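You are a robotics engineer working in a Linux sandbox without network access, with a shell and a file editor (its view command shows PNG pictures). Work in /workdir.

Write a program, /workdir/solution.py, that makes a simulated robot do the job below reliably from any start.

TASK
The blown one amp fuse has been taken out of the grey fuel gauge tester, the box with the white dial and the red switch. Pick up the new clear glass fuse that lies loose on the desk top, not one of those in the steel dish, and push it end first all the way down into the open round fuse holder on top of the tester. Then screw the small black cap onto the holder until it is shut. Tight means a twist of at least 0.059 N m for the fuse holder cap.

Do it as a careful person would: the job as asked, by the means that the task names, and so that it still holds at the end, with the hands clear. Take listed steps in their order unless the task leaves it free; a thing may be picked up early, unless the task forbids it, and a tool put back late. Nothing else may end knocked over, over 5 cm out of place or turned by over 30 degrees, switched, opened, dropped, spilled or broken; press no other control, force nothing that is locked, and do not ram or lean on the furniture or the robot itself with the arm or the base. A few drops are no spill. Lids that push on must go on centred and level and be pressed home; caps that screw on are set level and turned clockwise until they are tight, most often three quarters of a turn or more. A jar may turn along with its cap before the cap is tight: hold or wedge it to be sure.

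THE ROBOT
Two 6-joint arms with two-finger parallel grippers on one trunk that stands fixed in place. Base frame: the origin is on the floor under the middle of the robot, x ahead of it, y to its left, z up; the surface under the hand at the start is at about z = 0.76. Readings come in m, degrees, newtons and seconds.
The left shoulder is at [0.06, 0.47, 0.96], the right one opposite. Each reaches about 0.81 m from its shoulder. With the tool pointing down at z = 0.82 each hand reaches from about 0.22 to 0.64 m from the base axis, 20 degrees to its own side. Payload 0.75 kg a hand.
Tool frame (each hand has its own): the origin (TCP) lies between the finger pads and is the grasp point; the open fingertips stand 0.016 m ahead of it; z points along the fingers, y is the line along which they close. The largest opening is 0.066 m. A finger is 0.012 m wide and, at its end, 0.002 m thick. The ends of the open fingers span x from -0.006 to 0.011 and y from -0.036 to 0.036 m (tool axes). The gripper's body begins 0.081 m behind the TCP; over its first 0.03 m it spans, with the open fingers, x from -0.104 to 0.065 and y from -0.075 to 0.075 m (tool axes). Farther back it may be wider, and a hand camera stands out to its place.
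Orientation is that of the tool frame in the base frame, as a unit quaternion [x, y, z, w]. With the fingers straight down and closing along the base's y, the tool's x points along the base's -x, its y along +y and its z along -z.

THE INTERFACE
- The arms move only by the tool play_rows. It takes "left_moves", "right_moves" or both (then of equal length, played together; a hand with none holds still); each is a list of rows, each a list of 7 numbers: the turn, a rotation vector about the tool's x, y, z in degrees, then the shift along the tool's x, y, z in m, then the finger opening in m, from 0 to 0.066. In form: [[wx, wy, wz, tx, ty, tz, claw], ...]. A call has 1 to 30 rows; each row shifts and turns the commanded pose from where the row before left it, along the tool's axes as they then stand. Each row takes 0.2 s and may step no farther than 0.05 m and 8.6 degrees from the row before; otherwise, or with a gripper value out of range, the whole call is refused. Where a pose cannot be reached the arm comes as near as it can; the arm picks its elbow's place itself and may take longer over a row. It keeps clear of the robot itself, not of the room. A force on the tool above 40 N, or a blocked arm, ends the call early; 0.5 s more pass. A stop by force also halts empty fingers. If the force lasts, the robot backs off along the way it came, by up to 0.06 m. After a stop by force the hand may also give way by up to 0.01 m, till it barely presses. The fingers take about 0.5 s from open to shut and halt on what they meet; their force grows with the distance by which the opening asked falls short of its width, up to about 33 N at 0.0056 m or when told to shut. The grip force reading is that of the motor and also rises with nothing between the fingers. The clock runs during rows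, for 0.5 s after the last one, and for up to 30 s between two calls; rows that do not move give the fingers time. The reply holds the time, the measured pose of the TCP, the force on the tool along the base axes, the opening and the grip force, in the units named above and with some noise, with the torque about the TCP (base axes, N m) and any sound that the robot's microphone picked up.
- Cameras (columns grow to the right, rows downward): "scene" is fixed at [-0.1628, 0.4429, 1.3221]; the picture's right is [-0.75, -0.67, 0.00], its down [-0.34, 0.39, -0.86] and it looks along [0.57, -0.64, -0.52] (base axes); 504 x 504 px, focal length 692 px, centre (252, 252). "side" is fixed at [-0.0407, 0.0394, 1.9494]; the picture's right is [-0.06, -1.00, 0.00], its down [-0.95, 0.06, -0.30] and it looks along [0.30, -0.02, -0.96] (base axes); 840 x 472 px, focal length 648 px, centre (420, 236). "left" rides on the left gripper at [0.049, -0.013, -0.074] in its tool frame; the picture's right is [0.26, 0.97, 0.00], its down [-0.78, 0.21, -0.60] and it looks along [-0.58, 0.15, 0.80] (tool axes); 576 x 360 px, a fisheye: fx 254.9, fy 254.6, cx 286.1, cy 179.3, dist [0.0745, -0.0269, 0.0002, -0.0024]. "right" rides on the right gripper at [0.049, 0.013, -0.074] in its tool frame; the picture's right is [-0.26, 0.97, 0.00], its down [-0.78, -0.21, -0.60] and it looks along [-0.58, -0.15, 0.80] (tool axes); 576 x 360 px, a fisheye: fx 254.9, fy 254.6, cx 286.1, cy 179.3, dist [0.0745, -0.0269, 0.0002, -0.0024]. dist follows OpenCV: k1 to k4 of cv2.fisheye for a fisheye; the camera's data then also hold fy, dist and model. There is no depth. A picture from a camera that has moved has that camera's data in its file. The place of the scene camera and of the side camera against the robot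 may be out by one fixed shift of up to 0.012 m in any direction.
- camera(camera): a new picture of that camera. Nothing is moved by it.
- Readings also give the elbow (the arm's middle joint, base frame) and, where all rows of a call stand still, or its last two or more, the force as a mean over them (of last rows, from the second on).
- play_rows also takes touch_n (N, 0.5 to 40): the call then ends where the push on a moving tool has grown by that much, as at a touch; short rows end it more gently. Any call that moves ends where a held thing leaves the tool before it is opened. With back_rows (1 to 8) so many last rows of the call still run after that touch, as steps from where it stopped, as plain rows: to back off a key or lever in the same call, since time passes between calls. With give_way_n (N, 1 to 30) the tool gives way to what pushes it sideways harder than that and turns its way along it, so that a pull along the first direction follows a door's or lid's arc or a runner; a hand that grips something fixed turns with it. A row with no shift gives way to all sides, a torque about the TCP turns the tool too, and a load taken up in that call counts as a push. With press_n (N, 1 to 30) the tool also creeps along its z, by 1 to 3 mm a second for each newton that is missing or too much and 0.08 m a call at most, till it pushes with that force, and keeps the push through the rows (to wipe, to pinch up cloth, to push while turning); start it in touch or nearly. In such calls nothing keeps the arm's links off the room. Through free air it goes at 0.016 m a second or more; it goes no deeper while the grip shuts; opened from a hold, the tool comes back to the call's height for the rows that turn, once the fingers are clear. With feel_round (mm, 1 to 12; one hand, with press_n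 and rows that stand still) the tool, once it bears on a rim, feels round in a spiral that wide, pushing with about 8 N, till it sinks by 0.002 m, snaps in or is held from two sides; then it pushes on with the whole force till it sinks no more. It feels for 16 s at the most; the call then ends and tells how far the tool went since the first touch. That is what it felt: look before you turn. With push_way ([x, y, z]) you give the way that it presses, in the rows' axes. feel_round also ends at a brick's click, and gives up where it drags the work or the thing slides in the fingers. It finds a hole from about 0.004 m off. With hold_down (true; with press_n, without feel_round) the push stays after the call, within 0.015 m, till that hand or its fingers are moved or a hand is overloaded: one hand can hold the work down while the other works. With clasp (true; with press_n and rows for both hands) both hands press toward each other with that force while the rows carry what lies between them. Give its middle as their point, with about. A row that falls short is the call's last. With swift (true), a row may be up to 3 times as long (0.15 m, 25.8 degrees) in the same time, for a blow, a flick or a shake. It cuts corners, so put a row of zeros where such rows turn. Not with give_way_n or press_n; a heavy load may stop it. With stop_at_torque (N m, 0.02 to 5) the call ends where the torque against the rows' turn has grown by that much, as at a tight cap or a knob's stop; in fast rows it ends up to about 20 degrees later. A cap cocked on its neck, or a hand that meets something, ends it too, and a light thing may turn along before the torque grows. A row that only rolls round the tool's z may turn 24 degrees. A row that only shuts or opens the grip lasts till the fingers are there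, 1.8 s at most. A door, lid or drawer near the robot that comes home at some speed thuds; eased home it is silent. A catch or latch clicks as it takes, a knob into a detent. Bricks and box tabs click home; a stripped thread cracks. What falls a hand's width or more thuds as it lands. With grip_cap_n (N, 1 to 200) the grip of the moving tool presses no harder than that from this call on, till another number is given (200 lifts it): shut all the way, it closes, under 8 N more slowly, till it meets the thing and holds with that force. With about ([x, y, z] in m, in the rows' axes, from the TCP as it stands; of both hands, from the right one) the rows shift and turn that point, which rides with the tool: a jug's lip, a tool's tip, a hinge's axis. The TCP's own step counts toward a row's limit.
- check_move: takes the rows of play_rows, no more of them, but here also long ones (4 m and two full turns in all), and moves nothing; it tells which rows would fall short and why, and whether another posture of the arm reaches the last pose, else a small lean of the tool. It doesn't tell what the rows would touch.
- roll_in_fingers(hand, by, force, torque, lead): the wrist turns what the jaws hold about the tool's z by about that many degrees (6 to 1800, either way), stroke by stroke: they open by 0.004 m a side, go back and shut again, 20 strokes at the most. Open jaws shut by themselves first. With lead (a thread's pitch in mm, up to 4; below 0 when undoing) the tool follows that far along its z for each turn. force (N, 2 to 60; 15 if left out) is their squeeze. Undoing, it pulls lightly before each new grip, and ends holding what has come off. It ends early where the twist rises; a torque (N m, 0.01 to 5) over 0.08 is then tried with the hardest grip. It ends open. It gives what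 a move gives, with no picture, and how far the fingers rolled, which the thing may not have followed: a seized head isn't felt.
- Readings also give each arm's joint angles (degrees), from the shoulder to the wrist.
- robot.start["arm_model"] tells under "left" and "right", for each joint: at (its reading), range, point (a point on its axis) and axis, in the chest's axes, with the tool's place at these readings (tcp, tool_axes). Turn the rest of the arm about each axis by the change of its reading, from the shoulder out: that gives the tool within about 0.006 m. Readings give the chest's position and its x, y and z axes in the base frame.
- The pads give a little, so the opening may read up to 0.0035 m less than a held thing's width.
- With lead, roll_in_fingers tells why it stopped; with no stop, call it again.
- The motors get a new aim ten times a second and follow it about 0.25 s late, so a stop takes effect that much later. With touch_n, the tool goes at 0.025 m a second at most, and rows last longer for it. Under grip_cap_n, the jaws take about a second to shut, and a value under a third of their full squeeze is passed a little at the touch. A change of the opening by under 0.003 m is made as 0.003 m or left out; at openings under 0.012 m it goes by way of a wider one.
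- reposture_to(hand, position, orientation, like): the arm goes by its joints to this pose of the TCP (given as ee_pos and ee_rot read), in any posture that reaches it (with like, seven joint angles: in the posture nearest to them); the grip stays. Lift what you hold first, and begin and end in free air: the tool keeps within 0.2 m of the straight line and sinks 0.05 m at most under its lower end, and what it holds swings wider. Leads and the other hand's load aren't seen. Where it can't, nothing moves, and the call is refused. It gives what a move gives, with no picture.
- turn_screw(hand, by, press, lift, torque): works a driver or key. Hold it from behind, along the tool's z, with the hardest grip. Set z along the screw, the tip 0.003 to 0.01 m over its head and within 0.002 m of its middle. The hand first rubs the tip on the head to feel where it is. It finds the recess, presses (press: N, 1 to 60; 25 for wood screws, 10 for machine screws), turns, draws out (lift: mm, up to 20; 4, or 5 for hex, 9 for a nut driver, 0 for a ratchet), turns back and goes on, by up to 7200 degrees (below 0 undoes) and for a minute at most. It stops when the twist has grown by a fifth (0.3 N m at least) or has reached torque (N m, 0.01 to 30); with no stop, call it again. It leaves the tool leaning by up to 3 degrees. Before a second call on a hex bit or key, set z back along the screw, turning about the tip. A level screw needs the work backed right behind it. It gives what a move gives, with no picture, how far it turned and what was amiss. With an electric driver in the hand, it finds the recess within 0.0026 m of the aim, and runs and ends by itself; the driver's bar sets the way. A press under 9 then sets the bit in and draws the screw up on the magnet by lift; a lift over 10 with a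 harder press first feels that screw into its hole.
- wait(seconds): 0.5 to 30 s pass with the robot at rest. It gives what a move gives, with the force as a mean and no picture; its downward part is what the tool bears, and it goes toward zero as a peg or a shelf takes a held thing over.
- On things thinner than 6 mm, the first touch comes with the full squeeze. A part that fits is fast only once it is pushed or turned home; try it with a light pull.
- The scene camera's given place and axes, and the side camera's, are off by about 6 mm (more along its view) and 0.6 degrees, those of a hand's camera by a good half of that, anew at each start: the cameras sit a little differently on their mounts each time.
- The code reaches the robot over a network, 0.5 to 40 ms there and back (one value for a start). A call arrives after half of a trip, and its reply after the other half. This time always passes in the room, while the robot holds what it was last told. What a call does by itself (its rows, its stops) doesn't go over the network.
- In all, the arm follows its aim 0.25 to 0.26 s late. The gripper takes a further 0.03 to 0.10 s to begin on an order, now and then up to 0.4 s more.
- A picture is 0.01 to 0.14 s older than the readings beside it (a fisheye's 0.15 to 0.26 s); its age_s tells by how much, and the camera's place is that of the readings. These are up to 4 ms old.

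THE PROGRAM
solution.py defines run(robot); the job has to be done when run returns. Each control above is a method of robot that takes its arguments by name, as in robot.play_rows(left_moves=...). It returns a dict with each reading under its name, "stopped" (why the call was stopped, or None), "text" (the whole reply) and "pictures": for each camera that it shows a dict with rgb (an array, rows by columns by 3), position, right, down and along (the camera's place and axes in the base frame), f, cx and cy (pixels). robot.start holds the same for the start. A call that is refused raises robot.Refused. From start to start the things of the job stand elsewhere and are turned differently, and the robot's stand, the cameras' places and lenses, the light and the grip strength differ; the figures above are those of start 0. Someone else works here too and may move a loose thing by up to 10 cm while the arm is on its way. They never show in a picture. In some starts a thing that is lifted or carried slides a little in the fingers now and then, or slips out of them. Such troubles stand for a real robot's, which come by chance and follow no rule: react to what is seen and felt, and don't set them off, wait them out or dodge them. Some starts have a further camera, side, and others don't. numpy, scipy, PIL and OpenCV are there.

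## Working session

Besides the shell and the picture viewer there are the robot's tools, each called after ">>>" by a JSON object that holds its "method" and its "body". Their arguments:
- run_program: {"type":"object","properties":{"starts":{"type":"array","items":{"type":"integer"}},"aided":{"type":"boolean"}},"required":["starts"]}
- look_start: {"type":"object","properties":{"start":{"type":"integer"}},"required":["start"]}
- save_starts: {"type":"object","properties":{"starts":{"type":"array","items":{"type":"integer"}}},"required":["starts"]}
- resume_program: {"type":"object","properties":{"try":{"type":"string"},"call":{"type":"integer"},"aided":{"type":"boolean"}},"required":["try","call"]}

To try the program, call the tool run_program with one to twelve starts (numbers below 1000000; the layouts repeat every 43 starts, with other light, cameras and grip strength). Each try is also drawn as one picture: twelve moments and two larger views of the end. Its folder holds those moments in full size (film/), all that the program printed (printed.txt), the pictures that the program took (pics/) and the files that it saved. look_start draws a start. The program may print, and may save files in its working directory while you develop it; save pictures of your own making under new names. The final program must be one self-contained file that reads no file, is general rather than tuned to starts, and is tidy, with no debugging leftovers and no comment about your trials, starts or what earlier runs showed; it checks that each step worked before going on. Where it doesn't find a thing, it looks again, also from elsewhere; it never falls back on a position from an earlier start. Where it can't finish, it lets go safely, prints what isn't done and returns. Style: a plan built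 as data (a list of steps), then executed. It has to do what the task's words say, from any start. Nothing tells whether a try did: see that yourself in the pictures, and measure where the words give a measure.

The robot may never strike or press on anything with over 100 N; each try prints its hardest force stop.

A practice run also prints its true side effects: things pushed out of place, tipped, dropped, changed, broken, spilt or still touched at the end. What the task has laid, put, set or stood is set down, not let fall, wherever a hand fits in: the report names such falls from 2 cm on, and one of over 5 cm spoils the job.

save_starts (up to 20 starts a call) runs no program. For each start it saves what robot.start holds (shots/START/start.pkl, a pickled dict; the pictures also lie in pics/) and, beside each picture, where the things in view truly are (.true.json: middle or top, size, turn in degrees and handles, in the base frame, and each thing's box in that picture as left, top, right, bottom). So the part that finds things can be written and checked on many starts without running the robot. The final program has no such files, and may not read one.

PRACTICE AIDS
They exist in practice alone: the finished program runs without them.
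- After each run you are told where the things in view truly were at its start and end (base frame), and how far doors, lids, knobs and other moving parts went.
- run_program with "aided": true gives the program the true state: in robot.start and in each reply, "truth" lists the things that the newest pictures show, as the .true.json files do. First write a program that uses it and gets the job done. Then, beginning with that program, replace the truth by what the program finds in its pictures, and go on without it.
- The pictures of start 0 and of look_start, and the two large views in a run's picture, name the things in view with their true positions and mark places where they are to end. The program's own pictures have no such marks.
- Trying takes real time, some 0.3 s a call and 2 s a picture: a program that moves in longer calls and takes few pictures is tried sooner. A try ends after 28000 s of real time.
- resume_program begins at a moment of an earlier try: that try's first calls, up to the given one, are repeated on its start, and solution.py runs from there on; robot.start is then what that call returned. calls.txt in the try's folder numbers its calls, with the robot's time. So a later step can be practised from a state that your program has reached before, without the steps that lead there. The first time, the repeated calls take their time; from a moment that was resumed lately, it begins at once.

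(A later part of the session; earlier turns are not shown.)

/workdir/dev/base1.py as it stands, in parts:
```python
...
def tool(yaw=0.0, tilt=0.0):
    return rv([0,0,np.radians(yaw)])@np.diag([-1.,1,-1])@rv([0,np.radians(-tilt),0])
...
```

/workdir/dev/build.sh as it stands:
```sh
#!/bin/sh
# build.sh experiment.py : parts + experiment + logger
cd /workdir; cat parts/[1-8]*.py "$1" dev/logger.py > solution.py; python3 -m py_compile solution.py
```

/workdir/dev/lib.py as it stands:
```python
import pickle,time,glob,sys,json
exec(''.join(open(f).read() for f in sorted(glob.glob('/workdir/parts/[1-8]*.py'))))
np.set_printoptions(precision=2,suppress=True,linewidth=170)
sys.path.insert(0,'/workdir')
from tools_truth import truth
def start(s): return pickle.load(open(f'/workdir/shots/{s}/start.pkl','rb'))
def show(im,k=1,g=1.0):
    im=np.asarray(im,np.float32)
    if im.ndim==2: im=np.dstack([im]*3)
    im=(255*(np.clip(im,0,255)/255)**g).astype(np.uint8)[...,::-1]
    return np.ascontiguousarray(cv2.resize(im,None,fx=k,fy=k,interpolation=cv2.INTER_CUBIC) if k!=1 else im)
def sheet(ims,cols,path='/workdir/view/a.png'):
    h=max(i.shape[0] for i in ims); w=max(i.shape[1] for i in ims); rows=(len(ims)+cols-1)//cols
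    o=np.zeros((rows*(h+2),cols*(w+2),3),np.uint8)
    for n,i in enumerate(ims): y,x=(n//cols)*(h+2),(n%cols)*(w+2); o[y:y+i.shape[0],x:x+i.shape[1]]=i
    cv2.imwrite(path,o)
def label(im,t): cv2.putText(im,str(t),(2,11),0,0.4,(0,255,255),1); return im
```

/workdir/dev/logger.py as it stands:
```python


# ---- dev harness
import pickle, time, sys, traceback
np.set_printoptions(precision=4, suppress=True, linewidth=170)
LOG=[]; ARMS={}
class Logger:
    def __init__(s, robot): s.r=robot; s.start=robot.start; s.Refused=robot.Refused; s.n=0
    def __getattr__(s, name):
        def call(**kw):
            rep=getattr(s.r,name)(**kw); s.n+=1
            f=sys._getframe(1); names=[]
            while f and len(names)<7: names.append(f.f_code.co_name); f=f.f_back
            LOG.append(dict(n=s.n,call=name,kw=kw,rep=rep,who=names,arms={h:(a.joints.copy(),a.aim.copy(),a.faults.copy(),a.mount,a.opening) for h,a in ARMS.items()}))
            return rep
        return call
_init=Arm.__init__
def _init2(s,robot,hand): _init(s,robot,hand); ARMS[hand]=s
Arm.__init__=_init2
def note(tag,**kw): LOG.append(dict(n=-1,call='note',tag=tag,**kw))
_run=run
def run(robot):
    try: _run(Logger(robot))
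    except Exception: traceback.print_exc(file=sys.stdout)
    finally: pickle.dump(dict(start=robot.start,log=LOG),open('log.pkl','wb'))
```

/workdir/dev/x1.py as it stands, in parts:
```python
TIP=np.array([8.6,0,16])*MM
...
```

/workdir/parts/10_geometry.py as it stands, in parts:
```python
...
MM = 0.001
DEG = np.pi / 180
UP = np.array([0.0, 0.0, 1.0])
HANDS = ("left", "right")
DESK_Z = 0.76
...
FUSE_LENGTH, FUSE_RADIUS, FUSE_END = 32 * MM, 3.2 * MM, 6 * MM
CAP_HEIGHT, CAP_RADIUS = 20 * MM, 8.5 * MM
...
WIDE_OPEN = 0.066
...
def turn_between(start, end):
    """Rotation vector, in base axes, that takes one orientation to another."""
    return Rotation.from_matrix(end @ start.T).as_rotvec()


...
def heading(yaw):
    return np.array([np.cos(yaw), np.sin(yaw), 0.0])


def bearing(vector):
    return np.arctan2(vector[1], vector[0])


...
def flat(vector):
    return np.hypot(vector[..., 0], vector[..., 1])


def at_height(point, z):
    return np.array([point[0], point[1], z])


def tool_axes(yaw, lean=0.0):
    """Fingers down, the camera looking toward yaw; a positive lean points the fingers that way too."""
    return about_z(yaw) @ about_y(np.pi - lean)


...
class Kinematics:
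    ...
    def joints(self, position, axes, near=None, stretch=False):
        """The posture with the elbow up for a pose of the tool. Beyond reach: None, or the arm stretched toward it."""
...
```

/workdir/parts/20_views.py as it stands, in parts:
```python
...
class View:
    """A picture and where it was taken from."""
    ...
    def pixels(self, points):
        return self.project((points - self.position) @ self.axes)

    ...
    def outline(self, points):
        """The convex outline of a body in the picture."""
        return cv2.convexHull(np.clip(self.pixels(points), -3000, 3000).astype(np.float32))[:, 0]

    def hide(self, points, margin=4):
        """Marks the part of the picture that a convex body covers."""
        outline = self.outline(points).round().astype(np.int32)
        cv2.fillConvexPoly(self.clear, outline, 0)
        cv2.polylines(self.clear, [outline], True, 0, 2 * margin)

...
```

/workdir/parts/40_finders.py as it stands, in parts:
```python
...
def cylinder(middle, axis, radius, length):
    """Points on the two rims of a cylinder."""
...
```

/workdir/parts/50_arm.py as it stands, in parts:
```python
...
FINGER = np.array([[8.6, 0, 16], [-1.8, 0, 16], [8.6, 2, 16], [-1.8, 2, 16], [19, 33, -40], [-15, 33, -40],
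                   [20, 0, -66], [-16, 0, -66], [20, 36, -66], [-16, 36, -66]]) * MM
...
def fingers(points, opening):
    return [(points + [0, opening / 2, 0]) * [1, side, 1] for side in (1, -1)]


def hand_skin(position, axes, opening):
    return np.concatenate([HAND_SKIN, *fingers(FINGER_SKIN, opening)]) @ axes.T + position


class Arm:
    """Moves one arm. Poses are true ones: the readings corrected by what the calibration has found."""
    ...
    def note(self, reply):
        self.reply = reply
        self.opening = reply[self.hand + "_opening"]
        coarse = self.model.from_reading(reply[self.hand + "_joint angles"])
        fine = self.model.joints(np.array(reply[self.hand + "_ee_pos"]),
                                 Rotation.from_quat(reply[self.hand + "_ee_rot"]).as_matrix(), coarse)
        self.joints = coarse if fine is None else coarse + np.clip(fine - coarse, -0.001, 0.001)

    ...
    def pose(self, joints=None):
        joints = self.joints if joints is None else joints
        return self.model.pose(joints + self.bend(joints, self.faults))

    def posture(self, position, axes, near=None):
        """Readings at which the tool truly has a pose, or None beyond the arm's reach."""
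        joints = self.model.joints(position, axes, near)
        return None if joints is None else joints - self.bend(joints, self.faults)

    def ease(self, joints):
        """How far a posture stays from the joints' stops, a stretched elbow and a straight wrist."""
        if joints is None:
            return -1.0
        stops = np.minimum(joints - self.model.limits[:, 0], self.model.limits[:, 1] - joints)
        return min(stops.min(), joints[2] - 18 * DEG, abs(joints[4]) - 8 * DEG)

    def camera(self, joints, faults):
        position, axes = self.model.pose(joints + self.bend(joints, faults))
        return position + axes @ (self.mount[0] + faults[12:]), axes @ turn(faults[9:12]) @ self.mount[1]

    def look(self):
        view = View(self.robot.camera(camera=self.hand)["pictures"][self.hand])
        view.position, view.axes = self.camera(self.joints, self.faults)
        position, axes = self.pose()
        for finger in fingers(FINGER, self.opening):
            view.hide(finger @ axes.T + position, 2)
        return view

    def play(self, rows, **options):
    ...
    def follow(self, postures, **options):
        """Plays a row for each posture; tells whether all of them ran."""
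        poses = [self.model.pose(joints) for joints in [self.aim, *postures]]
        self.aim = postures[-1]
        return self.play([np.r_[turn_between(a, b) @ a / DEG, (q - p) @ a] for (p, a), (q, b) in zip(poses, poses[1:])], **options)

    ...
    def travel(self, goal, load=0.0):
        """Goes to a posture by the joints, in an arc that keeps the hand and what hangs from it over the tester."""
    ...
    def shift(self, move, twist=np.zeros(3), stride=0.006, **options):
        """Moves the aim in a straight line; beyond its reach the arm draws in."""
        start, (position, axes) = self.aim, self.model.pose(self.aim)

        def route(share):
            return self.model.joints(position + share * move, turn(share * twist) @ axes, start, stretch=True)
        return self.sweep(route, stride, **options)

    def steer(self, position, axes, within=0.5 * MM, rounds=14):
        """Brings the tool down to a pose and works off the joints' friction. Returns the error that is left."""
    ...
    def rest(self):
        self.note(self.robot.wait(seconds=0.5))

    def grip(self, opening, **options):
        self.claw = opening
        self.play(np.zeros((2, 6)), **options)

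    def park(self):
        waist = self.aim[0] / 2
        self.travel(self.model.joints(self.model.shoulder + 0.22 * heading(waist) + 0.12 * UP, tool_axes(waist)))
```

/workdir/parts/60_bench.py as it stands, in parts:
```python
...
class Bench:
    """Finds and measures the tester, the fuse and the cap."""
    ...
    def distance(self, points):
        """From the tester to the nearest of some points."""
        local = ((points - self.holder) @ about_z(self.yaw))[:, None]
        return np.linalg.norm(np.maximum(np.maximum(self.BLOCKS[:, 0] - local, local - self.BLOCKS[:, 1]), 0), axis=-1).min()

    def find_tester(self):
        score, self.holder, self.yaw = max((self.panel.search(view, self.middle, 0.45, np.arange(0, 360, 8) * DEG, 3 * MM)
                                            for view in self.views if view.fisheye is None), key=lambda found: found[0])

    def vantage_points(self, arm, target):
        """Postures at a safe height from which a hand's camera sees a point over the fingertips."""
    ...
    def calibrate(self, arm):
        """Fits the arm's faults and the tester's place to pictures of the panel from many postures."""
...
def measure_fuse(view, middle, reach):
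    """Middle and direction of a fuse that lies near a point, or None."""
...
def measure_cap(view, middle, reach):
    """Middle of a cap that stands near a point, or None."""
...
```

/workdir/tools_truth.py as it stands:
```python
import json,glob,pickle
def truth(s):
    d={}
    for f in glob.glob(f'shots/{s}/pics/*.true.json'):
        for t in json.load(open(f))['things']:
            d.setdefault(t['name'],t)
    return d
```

>>> {"method": "run_program", "body": {"starts": [2]}}

```text
start 2: the program ran to its end; ended at 164 s after 142 calls; force stops 0; side effects: none; picture: runs/007_start2/film.png
truly, at the start (base frame, m): one amp fuse middle [0.37, -0.11, 0.763], turned -90.0 degrees; tester fuse holder top [0.321, 0.052, 0.794], turned 180.0 degrees; fuel gauge tester middle [0.373, 0.024, 0.795], turned 180.0 degrees; tester switch middle [0.362, 0.052, 0.814], turned to -10.0 degrees (shut -10.0, open 10.0); fuel gauge needle middle [0.421, 0.034, 0.812], turned to -0.0 degrees (shut 0.0, open 100.0); tester battery middle [0.418, -0.019, 0.796], turned 180.0 degrees; fuse holder cap middle [0.44, -0.13, 0.77], turned -90.0 degrees; test probe middle [0.514, 0.212, 0.768], turned 108.0 degrees; test probe middle [0.539, 0.203, 0.768], turned 104.0 degrees; smoked five amp fuse middle [0.61, -0.138, 0.767], turned -90.0 degrees; five amp fuse middle [0.61, -0.114, 0.767], turned -85.0 degrees; fuse dish middle [0.61, -0.115, 0.77], turned -90.0 degrees; fifteen amp fuse middle [0.614, -0.126, 0.767], turned -95.0 degrees; black lead plug middle [0.61, 0.252, 0.797], turned -70.0 degrees; red lead plug middle [0.628, 0.22, 0.797], turned -70.0 degrees; smoked one amp fuse middle [0.635, -0.12, 0.767], turned 0.0 degrees
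truly, at the end (base frame, m): one amp fuse middle [0.309, 0.053, 0.813], turned 89.0 degrees; tester fuse holder top [0.321, 0.052, 0.794], turned 179.0 degrees; fuel gauge tester middle [0.373, 0.023, 0.795], turned 179.0 degrees; tester switch middle [0.362, 0.052, 0.814], turned to -10.0 degrees (shut -10.0, open 10.0); fuel gauge needle middle [0.421, 0.034, 0.812], turned to 0.0 degrees (shut 0.0, open 100.0); tester battery middle [0.418, -0.019, 0.796], turned 179.0 degrees; fuse holder cap middle [0.44, -0.13, 0.77], turned -90.0 degrees; test probe middle [0.514, 0.212, 0.768], turned 108.0 degrees; test probe middle [0.539, 0.203, 0.768], turned 104.0 degrees; red lead plug middle [0.628, 0.22, 0.797], turned -70.0 degrees; black lead plug middle [0.61, 0.252, 0.797], turned -70.0 degrees; five amp fuse middle [0.61, -0.114, 0.767], turned -85.0 degrees; fuse dish middle [0.61, -0.115, 0.77], turned -90.0 degrees; fifteen amp fuse middle [0.614, -0.126, 0.767], turned -95.0 degrees; smoked five amp fuse middle [0.61, -0.138, 0.767], turned -90.0 degrees; smoked one amp fuse middle [0.635, -0.12, 0.767], turned 0.0 degrees
truly, parts that move: tester switch turns from -10 (shut) to 10 (open) degrees: -10 at the start, -10 to -10 on the way, -10 at the end; fuel gauge needle turns from 0 (shut) to 100 (open) degrees: -0 at the start, -0 to -0 on the way, 0 at the end; multimeter dial turns from 0 (shut) to 135 (open) degrees: 0 at the start, 0 to 0 on the way, 0 at the end
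96]
cal 13 0.27 [ 0.7  0.4 -0.8] [0.329  0.0488 0.8097]
cal 13 0.29 [ 0.8  0.1 -1.3] [0.3288 0.0486 0.8099]
cal 13 0.31 [ 0.8 -0.3 -1.2] [0.3288 0.049  0.8098]
cal 13 0.3 [ 0.8 -0.3 -1.2] [0.3289 0.049  0.8097]
cal 12 0.33 [ 0.3 -0.5 -1.2] [0.329  0.049  0.8096]
fuse [ 0.3763 -0.113   0.7632] [0.9997 0.023  0.    ]
steer 3 [ 0.9  1.5 -1.1] rot [ 0.1 -0.2 -0.1]
fuse [ 0.3727 -0.1144  0.7632] [ 0.9998 -0.0205  0.    ]
steer 2 [-0.4 -0.1 -1.1] rot [0.1 0.1 0.4]
fuse (array([ 0.3727, -0.1131,  0.7632]), array([ 0.9998, -0.0216,  0.    ]))
steer 8 [ 0.2 -0.   2.6] rot [-0.1 -0.2  0. ]
down p [0.  0.4 0.6] aim-p [ 1.   0.1 -5.6] F [-5.3, -10.8, 6.6] op 0.018 0.1 
down p [-0.  -0.2 -1.7] aim-p [ 1.   0.3 -4.9] F [-6.9, -11.0, 7.1] op 0.0181 0.2 
down p [ 0.6  0.5 -1.5] aim-p [ 0.3 -0.2 -6.6] F [-8.3, -12.4, 11.1] op 0.0184 1.3 
down p [ 0.7  0.5 -1.8] aim-p [-0.4 -0.8 -7.8] F [-4.1, -7.1, 10.1] op 0.0186 1.1 
down p [ 0.6  0.5 -1.9] aim-p [-1.  -1.4 -9.3] F [-6.7, -10.1, 13.8] op 0.0188 1.9 
down p [ 0.8  0.9 -1.8] aim-p [ -1.9  -2.3 -10.9] F [-5.9, -9.2, 14.7] op 0.0192 3.1 
down p [ 0.9  1.  -1.8] aim-p [ -2.8  -3.3 -12.5] F [-2.8, -2.2, 15.3] op 0.0194 3.4 
shut p [ 1.7 -0.5 -1.8] aim-p [ -3.6  -1.9 -12.5] F [-2.8, -4.1, 12.8] op 0.005 24.1 
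held [-1.2562  0.4092 19.1044] [-0.6985  0.0028  0.7156]
lift p [-1.3 -4.6 38.8] aim-p [0.8 3.2 8.3] F [4.6, 7.9, -9.8] op 0.005 23.9 
insert 0.9132734706304639 180.0 [ 77.5214  49.3409  68.4341 -49.6906  63.4719 -77.0094]
steer 11 [ 0.1  0.4 10.6] rot [-0.1  0.3  0.1]
holder [0.3 0.4 0.9] 10
steer 5 [0.4 0.4 2.4] rot [ 0.1 -0.2  0. ]
holder [0.2 0.3 0.6] 9
steer 14 [ 0.7 -0.4  0.2] rot [-0.  -0.1  0. ]
holder [-0.2  0.2  0.8] 7
in p [-0.5  0.7  4.1] aim-p [ 0.4 -5.1 -6.6] F [-2.5, -1.7, 4.4] op 0.005 23.7 
in p [-0.5  0.5  4. ] aim-p [ 0.8 -5.6 -8.6] F [-1.7, 10.1, 6.8] op 0.005 24.3 
in p [-0.3  0.6  3.5] aim-p [  1.1  -6.2 -10.1] F [-0.4, 15.7, 8.4] op 0.005 23.8 
in p [0.7 0.8 3.5] aim-p [  0.4  -7.  -12.1] F [-0.3, 18.0, 8.9] op 0.005 23.5 
in p [0.8 0.7 3.5] aim-p [ -0.5  -7.7 -14.2] F [1.5, 20.3, 9.3] op 0.005 23.9 
in p [0.7 0.3 3.4] aim-p [ -1.2  -8.  -16.1] F [1.9, 19.7, 9.4] op 0.005 24.0 
in p [0.7 0.1 3.4] aim-p [ -1.9  -8.1 -18.1] F [2.3, 19.4, 9.5] op 0.005 24.0 
in p [ 0.8 -0.   3.4] aim-p [ -2.7  -8.  -20.2] F [1.4, 18.1, 10.3] op 0.005 24.2 
in p [ 0.9 -0.1  3.5] aim-p [ -3.7  -8.  -22.3] F [0.1, 15.5, 10.9] op 0.005 24.1 
in p [ 1.1 -0.1  3.6] aim-p [ -4.8  -7.8 -24.4] F [1.3, 12.6, 10.6] op 0.005 23.9
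```

```bash
cd /workdir && cat >> dev/lib.py <<'E'
class FakeRobot:
    def __init__(s,start): s.start=start
def load(run):
    D=pickle.load(open(glob.glob(f'/workdir/runs/{run}*/log.pkl')[0],'rb')); fr=FakeRobot(D['start']); A={h:Arm(fr,h) for h in HANDS}; V=[]
    for e in D['log']:
        if e['call']=='camera':
            c=e['kw']['camera']; v=View(e['rep']['pictures'][c]); v.n=e['n']; v.cam=c; v.who=e['who']; v.truth={t['name']:t for t in e['rep'].get('truth',[])}
            if c in HANDS:
                a=A[c]; a.joints,a.aim,a.faults,a.mount,a.opening=e['arms'][c]
                v.position,v.axes=a.camera(a.joints,a.faults); v.tool=a.pose(); v.opening=a.opening; v.joints=a.joints; v.faults=a.faults
                for finger in fingers(FINGER,a.opening): v.hide(finger@v.tool[1].T+v.tool[0],2)
            V.append(v)
    return D,V,A
def crop(v,pt,w=50,h=45,k=4,g=0.6,draw=()):
    c=np.round(v.pixels(pt)).astype(int); im=show(np.pad(v.rgb,((200,200),(200,200),(0,0)))[np.clip(c[1],0,v.rgb.shape[0])-h+200:,np.clip(c[0],0,v.rgb.shape[1])-w+200:][:2*h,:2*w],k,g)
    for P,col in draw: cv2.polylines(im,[((v.outline(P)-c+[w,h]+.5)*k*16).astype(np.int32)],True,col,1,cv2.LINE_AA,4)
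    return label(im,v.n)
E
cat > dev/u6.py <<'E'
exec(open('dev/lib.py').read())
D,V,A=load('007'); H=[e for e in D['log'] if e.get('tag')=='held'][0]; o=[]
for v in V[13:]:
    if v.cam not in HANDS: continue
    p,R=v.tool; m=p+R@H['held']; ax=R@H['along']
    o.append(crop(v,m,45,50,4,0.6,[(cylinder(m+s*ax*0.013,ax,FUSE_RADIUS,FUSE_END),(0,255,0)) for s in(1,-1)] if v.opening<0.017 else []))
sheet(o[:12],4)
E
python3 dev/u6.py; head -12 runs/007_start2/printed.txt
```

```text
cal 12 0.15 [0.3 0.  0.5] [0.33   0.0495 0.8101]
cal 14 0.16 [-0.  -0.   0.3] [0.3297 0.0498 0.81  ]
cal 14 0.17 [ 0.1 -0.7 -1.1] [0.3288 0.0478 0.8101]
cal 14 0.18 [-0.2  0.5  0.2] [0.3286 0.0483 0.81  ]
cal 14 0.18 [ 0.6 -0.3 -0.6] [0.3283 0.0484 0.8101]
cal 14 0.18 [ 0.6 -0.3 -0.6] [0.3284 0.0486 0.8101]
cal 11 0.27 [ 0.9  0.7 -0.7] [0.3291 0.0486 0.8096]
cal 13 0.27 [ 0.7  0.4 -0.8] [0.329  0.0488 0.8097]
cal 13 0.29 [ 0.8  0.1 -1.3] [0.3288 0.0486 0.8099]
cal 13 0.31 [ 0.8 -0.3 -1.2] [0.3288 0.049  0.8098]
cal 13 0.3 [ 0.8 -0.3 -1.2] [0.3289 0.049  0.8097]
cal 12 0.33 [ 0.3 -0.5 -1.2] [0.329  0.049  0.8096]
```

View /workdir/view/a.png

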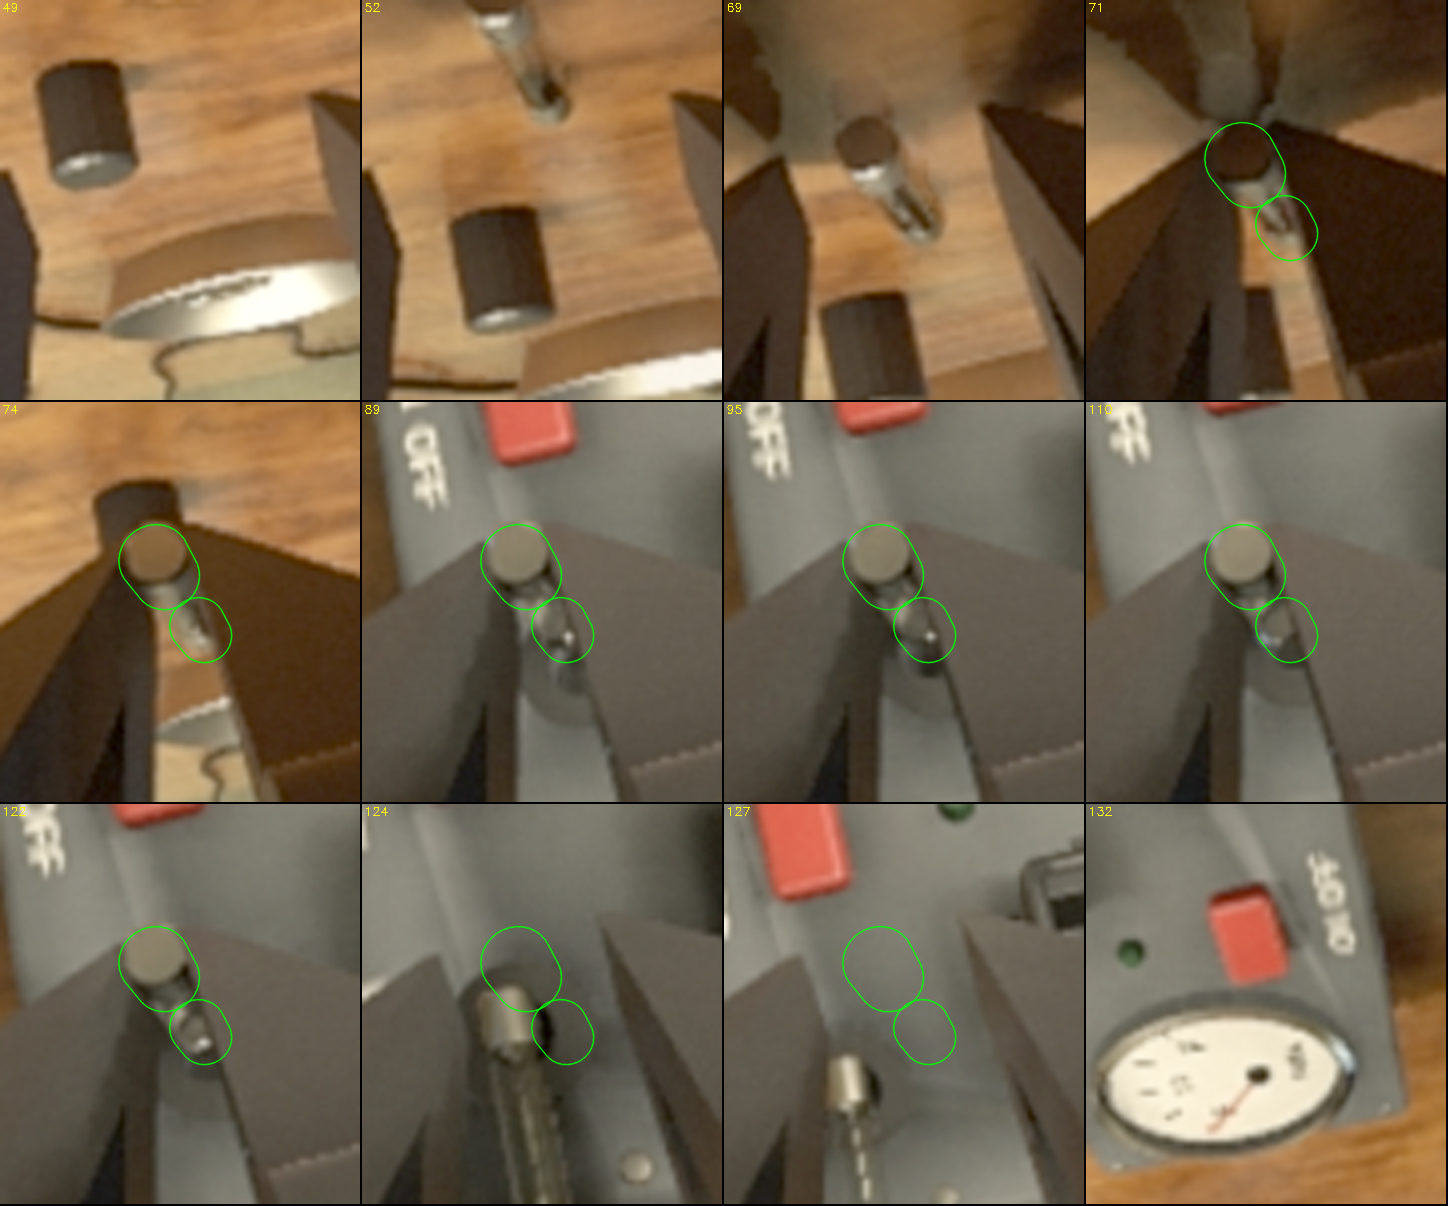

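```bash
cd /workdir && cat > dev/u7.py <<'E'
exec(open('dev/lib.py').read())
D,V,A=load('007'); o=[]; TIP=np.array([8.6,0,16])*MM
V={v.n:v for v in V}
ax=np.array([-1,0,1])/2**.5; n=np.array([1,0,1])/2**.5
for k in (69,71,74,110,122):
    v=V[k]; p,R=v.tool
    m=p+R@(TIP-n*3.2*MM+ax*13.5*MM); a=R@ax
    if k==69: m=m+R@[0,0.0009,0]
    dr=[(cylinder(m+s*a*0.013,a,FUSE_RADIUS,FUSE_END),(0,255,0)) for s in(1,-1)]
    if k>100: dr+=[(cylinder(np.array([0.329,0.0492,0.8113]),UP,r,0),(0,255,255)) for r in (0.0043,0.009)]
    o.append(crop(v,m+a*0.002,18,27,9,0.5)); o.append(crop(v,m+a*0.002,18,27,9,0.5,dr))
sheet(o[::2]+o[1::2],5)
E
python3 dev/u7.py
```

```text
(no output)
```

View /workdir/view/a.png

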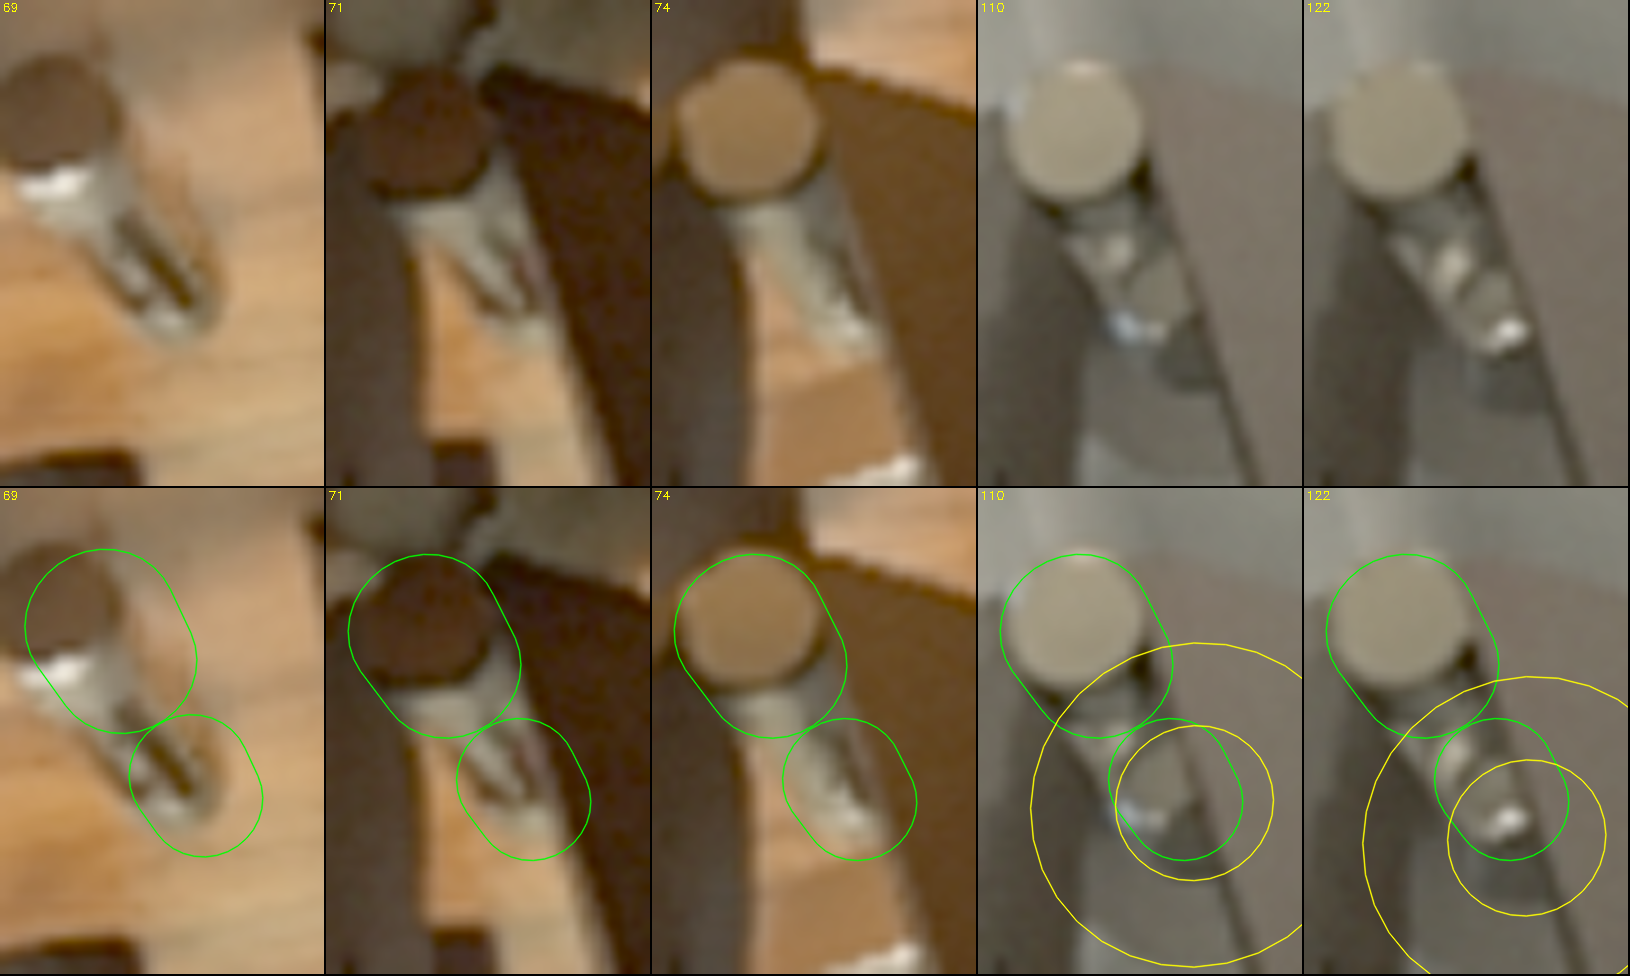

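```bash
cd /workdir && cat > dev/xc.py <<'E'
TIP=np.array([8.6,0,16])*MM
def st(a,tag,goal=None):
    p,R=a.pose(); ap,_=a.pose(a.aim); r=a.reply; h=a.hand
    print(tag,'p',((p-(goal if goal is not None else 0))*1e3).round(1),'aim-p',((ap-p)*1e3).round(1),'F',r[h+'_contact_force'],'T',r[h+'_wrist_torque'][2],'q6',round(a.joints[5]/DEG,1),round(a.aim[5]/DEG,1),'op',a.opening,r[h+'_grip_force'],r['stopped'] or '')
def txt(a): print('   |',' '.join(l for l in a.reply['text'].splitlines() if not l.startswith(('left_','right_','chest','t:'))))
def trace(a,goal,axes,within=0.5*MM):
    n=len(LOG); e=a.steer(goal,axes,within); print('steer',len(LOG)-n,(e*1e3).round(1),'rot',(turn_between(a.pose()[1],axes)/DEG).round(1))
def first(b,fn,step):
    C=[c for v in b.views for c in fn(v,b.middle,0.35,step)]
    return max(C,key=lambda c:sum(d[0]**2 for d in C if flat(d[1]-c[1])<0.03))[1]
def above(b,a,f): a.travel(min(b.vantage_points(a,f),key=lambda q:abs(a.pose(q)[1][2,2]+0.97)*5+np.abs(q[3:]-[0,1.3,0]).sum()*0.3))
E
cat dev/xc.py > dev/x2.py; cat >> dev/x2.py <<'E'
def run(robot):
    b=Bench(robot); b.find_tester()
    for a in b.arms: a.park()
    a=b.arms[1]; b.calibrate(a)
    f=first(b,spot_fuses,0.0015); above(b,a,f)
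    f,u=measure_fuse(a.look(),f,0.04); print('fuse',f,u)
    u=u*np.sign(u[0]); axes=tool_axes(bearing(u),45*DEG)
    def goal(): return at_height(f-u*(FUSE_LENGTH/2-6*MM),DESK_Z)-axes@TIP
    a.claw=0.02; a.travel(a.posture(goal()+0.11*UP,axes)); 
    trace(a,goal()+0.02*UP,axes,1*MM); g=goal(); trace(a,g+0.005*UP,axes)
    for i in range(6):
        e=g-a.pose()[0]; a.shift(at_height(e*(i<3),-1.5*MM)); st(a,'down',g)
    a.look(); a.grip(0.0); st(a,'shut',g); a.look()
    p,R=a.pose(); held=(at_height(f,(p+R@TIP)[2]+FUSE_RADIUS)-p)@R*[1,0,1]; along=u@R*[1,0,1]; print('held',held*1e3,along); note('held',held=held,along=along)
    a.shift(0.06*UP); a.rest(); a.look(); a.shift(0.08*UP,stride=0.02)
    tip=held+along*FUSE_LENGTH/2
    best=None
    for yaw in np.arange(0,360,10)*DEG:
        axes=tool_axes(yaw,-45*DEG); p=at_height(b.holder,0.796)-axes@tip; q=a.posture(p,axes); 
        m=min(a.ease(q)/(20*DEG),b.distance(hand_skin(p+0.006*UP,axes,0.015))/0.008,1)-(0.1*abs(q[3]) if q is not None else 0)
        if best is None or m>best[0]: best=m,yaw,axes,q
    m,yaw,axes,q=best; print('insert',m,yaw/DEG,q/DEG)
    g=b.holder-axes@tip
    a.travel(a.posture(g+0.07*UP,axes),0.02)
    for off in (heading(yaw)*-2.5*MM, heading(yaw+1.57)*2.5*MM, 0*UP):
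        for hgt in (0.025,0.012,0.005): trace(a,g+off+hgt*UP,axes,0.7*MM)
        a.look()
        for i in range(5):
            e=g+off-a.pose()[0]; a.shift(at_height(e*(e[2]<-2*MM),-2*MM)); st(a,'in',g)
        if (a.pose()[0]-g)[2]>-2*MM:
            a.play(np.zeros((3,6)),press_n=4,feel_round=4,push_way=along.tolist()); st(a,'felt',g); txt(a); a.look(); a.rest(); st(a,'rest',g); a.aim=a.joints
        if off.any():
            for i in range(10): a.shift(5*MM*UP); st(a,'up',g)
    for i in range(10):
        e=g-a.pose()[0]; a.shift(at_height(e*0.3,-2*MM)); st(a,'deep',g)
    a.look(); a.grip(0.016); a.look(); a.shift(0.06*UP); a.rest(); a.look(); robot.camera(camera='scene')
    a.claw=WIDE_OPEN; a.shift(0.04*UP)
    V=b.vantage_points(a,b.holder)
    for q in V[::len(V)//3]: a.travel(q); a.look()
    c=first(b,spot_caps,0.002); above(b,a,c); c,_=measure_cap(a.look(),c,0.04); print('cap',c)
    axes=tool_axes(bearing(c-a.model.shoulder)); grip=np.array([1,0,16])*MM
    a.claw=0.04; a.travel(a.posture(c+0.13*UP,axes)); trace(a,c+0.045*UP-axes@grip,axes,1*MM); c,_=measure_cap(a.look(),c,0.02); print('cap',c)
    g=c-axes@grip; trace(a,g+0.012*UP,axes); trace(a,g,axes); a.look(); a.grip(0.0,grip_cap_n=15); st(a,'shut',g); a.look()
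    p,R=a.pose(); held=(c-p)@R*[1,0,1]; print('held',held*1e3); note('heldcap',held=held)
    a.shift(0.06*UP); a.rest(); a.look(); a.shift(0.08*UP,stride=0.02)
    axes=min((tool_axes(y) for y in np.arange(0,360,10)*DEG),key=lambda R:abs(a.posture(b.holder+0.03*UP,R)[5]+150*DEG))
    g=b.holder+UP*CAP_HEIGHT/2-axes@held; a.travel(a.posture(g+0.06*UP,axes),0.02)
    for hgt in (0.04,0.028,0.02): trace(a,g+hgt*UP,axes,0.7*MM); a.look()
    for i in range(13):
        e=g-a.pose()[0]; a.shift(at_height(e*0.4,-2*MM)); st(a,'capdown',g)
    a.look(); robot.camera(camera='scene')
    for i in range(15):
        a.follow([a.aim+[0,0,0,0,0,10*DEG*k] for k in (1,2)]); st(a,'turn',g); txt(a)
        if i%4==3: a.look()
    a.grip(0.03); a.shift(0.08*UP); a.claw=WIDE_OPEN; a.shift(0.04*UP)
    for q in V[::len(V)//2]: a.travel(q); a.look()
E
dev/build.sh dev/x2.py
```

```text
(no output)
```

>>> {"method": "run_program", "body": {"starts": [2]}}

```text
start 2: the program ran to its end; ended at 353 s after 297 calls; force stops 1, the hardest at 40 N; side effects: none; picture: runs/008_start2/film.png
truly, at the start (base frame, m): one amp fuse middle [0.37, -0.11, 0.763], turned -90.0 degrees; tester fuse holder top [0.321, 0.052, 0.794], turned 180.0 degrees; fuel gauge tester middle [0.373, 0.024, 0.795], turned 180.0 degrees; tester switch middle [0.362, 0.052, 0.814], turned to -10.0 degrees (shut -10.0, open 10.0); fuel gauge needle middle [0.421, 0.034, 0.812], turned to -0.0 degrees (shut 0.0, open 100.0); tester battery middle [0.418, -0.019, 0.796], turned 180.0 degrees; fuse holder cap middle [0.44, -0.13, 0.77], turned -90.0 degrees; test probe middle [0.514, 0.212, 0.768], turned 108.0 degrees; test probe middle [0.539, 0.203, 0.768], turned 104.0 degrees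; smoked five amp fuse middle [0.61, -0.138, 0.767], turned -90.0 degrees; five amp fuse middle [0.61, -0.114, 0.767], turned -85.0 degrees; fuse dish middle [0.61, -0.115, 0.77], turned -90.0 degrees; fifteen amp fuse middle [0.614, -0.126, 0.767], turned -95.0 degrees; black lead plug middle [0.61, 0.252, 0.797], turned -70.0 degrees; red lead plug middle [0.628, 0.22, 0.797], turned -70.0 degrees; smoked one amp fuse middle [0.635, -0.12, 0.767], turned 0.0 degrees
truly, at the end (base frame, m): one amp fuse middle [0.236, 0.034, 0.763], turned -8.0 degrees; tester fuse holder top [0.318, 0.048, 0.794], turned -178.0 degrees; fuel gauge tester middle [0.371, 0.021, 0.795], turned -178.0 degrees; fuse holder cap middle [0.318, 0.043, 0.82], turned 159.0 degrees; tester switch middle [0.359, 0.049, 0.814], turned to -10.0 degrees (shut -10.0, open 10.0); tester battery middle [0.417, -0.02, 0.796], turned -178.0 degrees; test probe middle [0.514, 0.212, 0.768], turned 108.0 degrees; test probe middle [0.539, 0.203, 0.768], turned 104.0 degrees; red lead plug middle [0.628, 0.22, 0.797], turned -70.0 degrees; black lead plug middle [0.61, 0.252, 0.797], turned -70.0 degrees; five amp fuse middle [0.61, -0.114, 0.767], turned -85.0 degrees; fuse dish middle [0.61, -0.115, 0.77], turned -90.0 degrees; fifteen amp fuse middle [0.614, -0.126, 0.767], turned -95.0 degrees; smoked five amp fuse middle [0.61, -0.138, 0.767], turned -90.0 degrees; smoked one amp fuse middle [0.635, -0.12, 0.767], turned 0.0 degrees; multimeter dial middle [0.663, 0.255, 0.801], turned to 0.0 degrees (shut 0.0, open 135.0)
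truly, parts that move: tester switch turns from -10 (shut) to 10 (open) degrees: -10 at the start, -10 to -10 on the way, -10 at the end; fuel gauge needle turns from 0 (shut) to 100 (open) degrees: -0 at the start, -0 to -0 on the way, 0 at the end; multimeter dial turns from 0 (shut) to 135 (open) degrees: 0 at the start, 0 to 0 on the way, 0 at the end; monitor power key slides from 0 (shut) to 1 (open) mm: -0 at the start, -0 to -0 on the way, -0 at the end; soldering iron power key slides from 0 (shut) to 1 (open) mm: -0 at the start, -0 to -0 on the way, -0 at the end
 12.8] T 0.05 q6 -67.2 -66.9 op 0.0153 13.2 
   | right joints allow a turn about the tool's z of: [240.0, -100.0] stops so far: 1, the hardest at 40 N
turn p [ 2.8 -3.  -3.8] aim-p [ -7.9   1.4 -22.8] F [6.4, 7.7, 12.6] T 0.03 q6 -47.7 -46.9 op 0.0152 13.3 
   | right joints allow a turn about the tool's z of: [220.0, -120.0] stops so far: 1, the hardest at 40 N
turn p [ 2.4 -2.5 -4.3] aim-p [ -7.5   0.9 -22.3] F [1.0, -5.0, 7.9] T -0.02 q6 -27.3 -26.9 op 0.0152 12.6 
   | right joints allow a turn about the tool's z of: [200.0, -140.0] stops so far: 1, the hardest at 40 N
turn p [ 2.2 -2.3 -3.8] aim-p [ -7.3   0.7 -22.8] F [7.5, 11.3, 14.2] T 0.03 q6 -7.6 -6.9 op 0.0152 13.2 
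   | right joints allow a turn about the tool's z of: [180.0, -160.0] stops so far: 1, the hardest at 40 N
turn p [ 1.6 -2.4 -3.9] aim-p [ -6.7   0.7 -22.7] F [-0.6, -6.7, 8.0] T 0.02 q6 12.7 13.1 op 0.0152 13.1 
   | right joints allow a turn about the tool's z of: [160.0, -180.0] stops so far: 1, the hardest at 40 N
turn p [ 0.4 -3.5 -4.4] aim-p [ -5.4   1.8 -22.2] F [-6.7, -16.0, 7.7] T 0.03 q6 32.8 33.1 op 0.0152 13.4 
   | right joints allow a turn about the tool's z of: [140.0, -200.0] stops so far: 1, the hardest at 40 N
turn p [ 0.7 -3.7 -5. ] aim-p [ -5.7   2.  -21.6] F [11.5, 16.9, 13.5] T 0.02 q6 52.5 53.1 op 0.0154 13.2 
   | right joints allow a turn about the tool's z of: [120.0, -220.0] stops so far: 1, the hardest at 40 N
turn p [-0.1 -4.  -4.7] aim-p [ -4.9   2.3 -21.9] F [-1.2, -7.3, 11.7] T 0.07 q6 72.5 73.1 op 0.0152 13.7 
   | right joints allow a turn about the tool's z of: [100.0, -240.0] stops so far: 1, the hardest at 40 N
turn p [-0.6 -4.4 -5.4] aim-p [ -4.5   2.7 -21.2] F [2.1, -0.3, 13.2] T 0.07 q6 92.4 93.1 op 0.0152 12.8 
   | right joints allow a turn about the tool's z of: [80.0, -260.0] stops so far: 1, the hardest at 40 N
turn p [-0.9 -4.5 -6.5] aim-p [ -4.2   2.7 -20.1] F [3.8, 4.7, 12.0] T 0.02 q6 112.2 113.1 op 0.0152 12.9 
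   | right joints allow a turn about the tool's z of: [60.0, -280.0] stops so far: 1, the hardest at 40 N
turn p [-0.9 -3.5 -5.9] aim-p [ -4.2   1.8 -20.7] F [0.7, -1.7, 9.8] T 0.05 q6 132.3 133.1 op 0.0153 13.2 
   | right joints allow a turn about the tool's z of: [40.0, -300.0] stops so far: 1, the hardest at 40 N
turn p [-2.3 -3.1 -6.8] aim-p [ -2.8   1.3 -19.8] F [-1.8, -5.8, 8.6] T 0.0 q6 152.8 153.1 op 0.0152 12.9 
   | right joints allow a turn about the tool's z of: [20.0, -320.0] stops so far: 1, the hardest at 40 N
```

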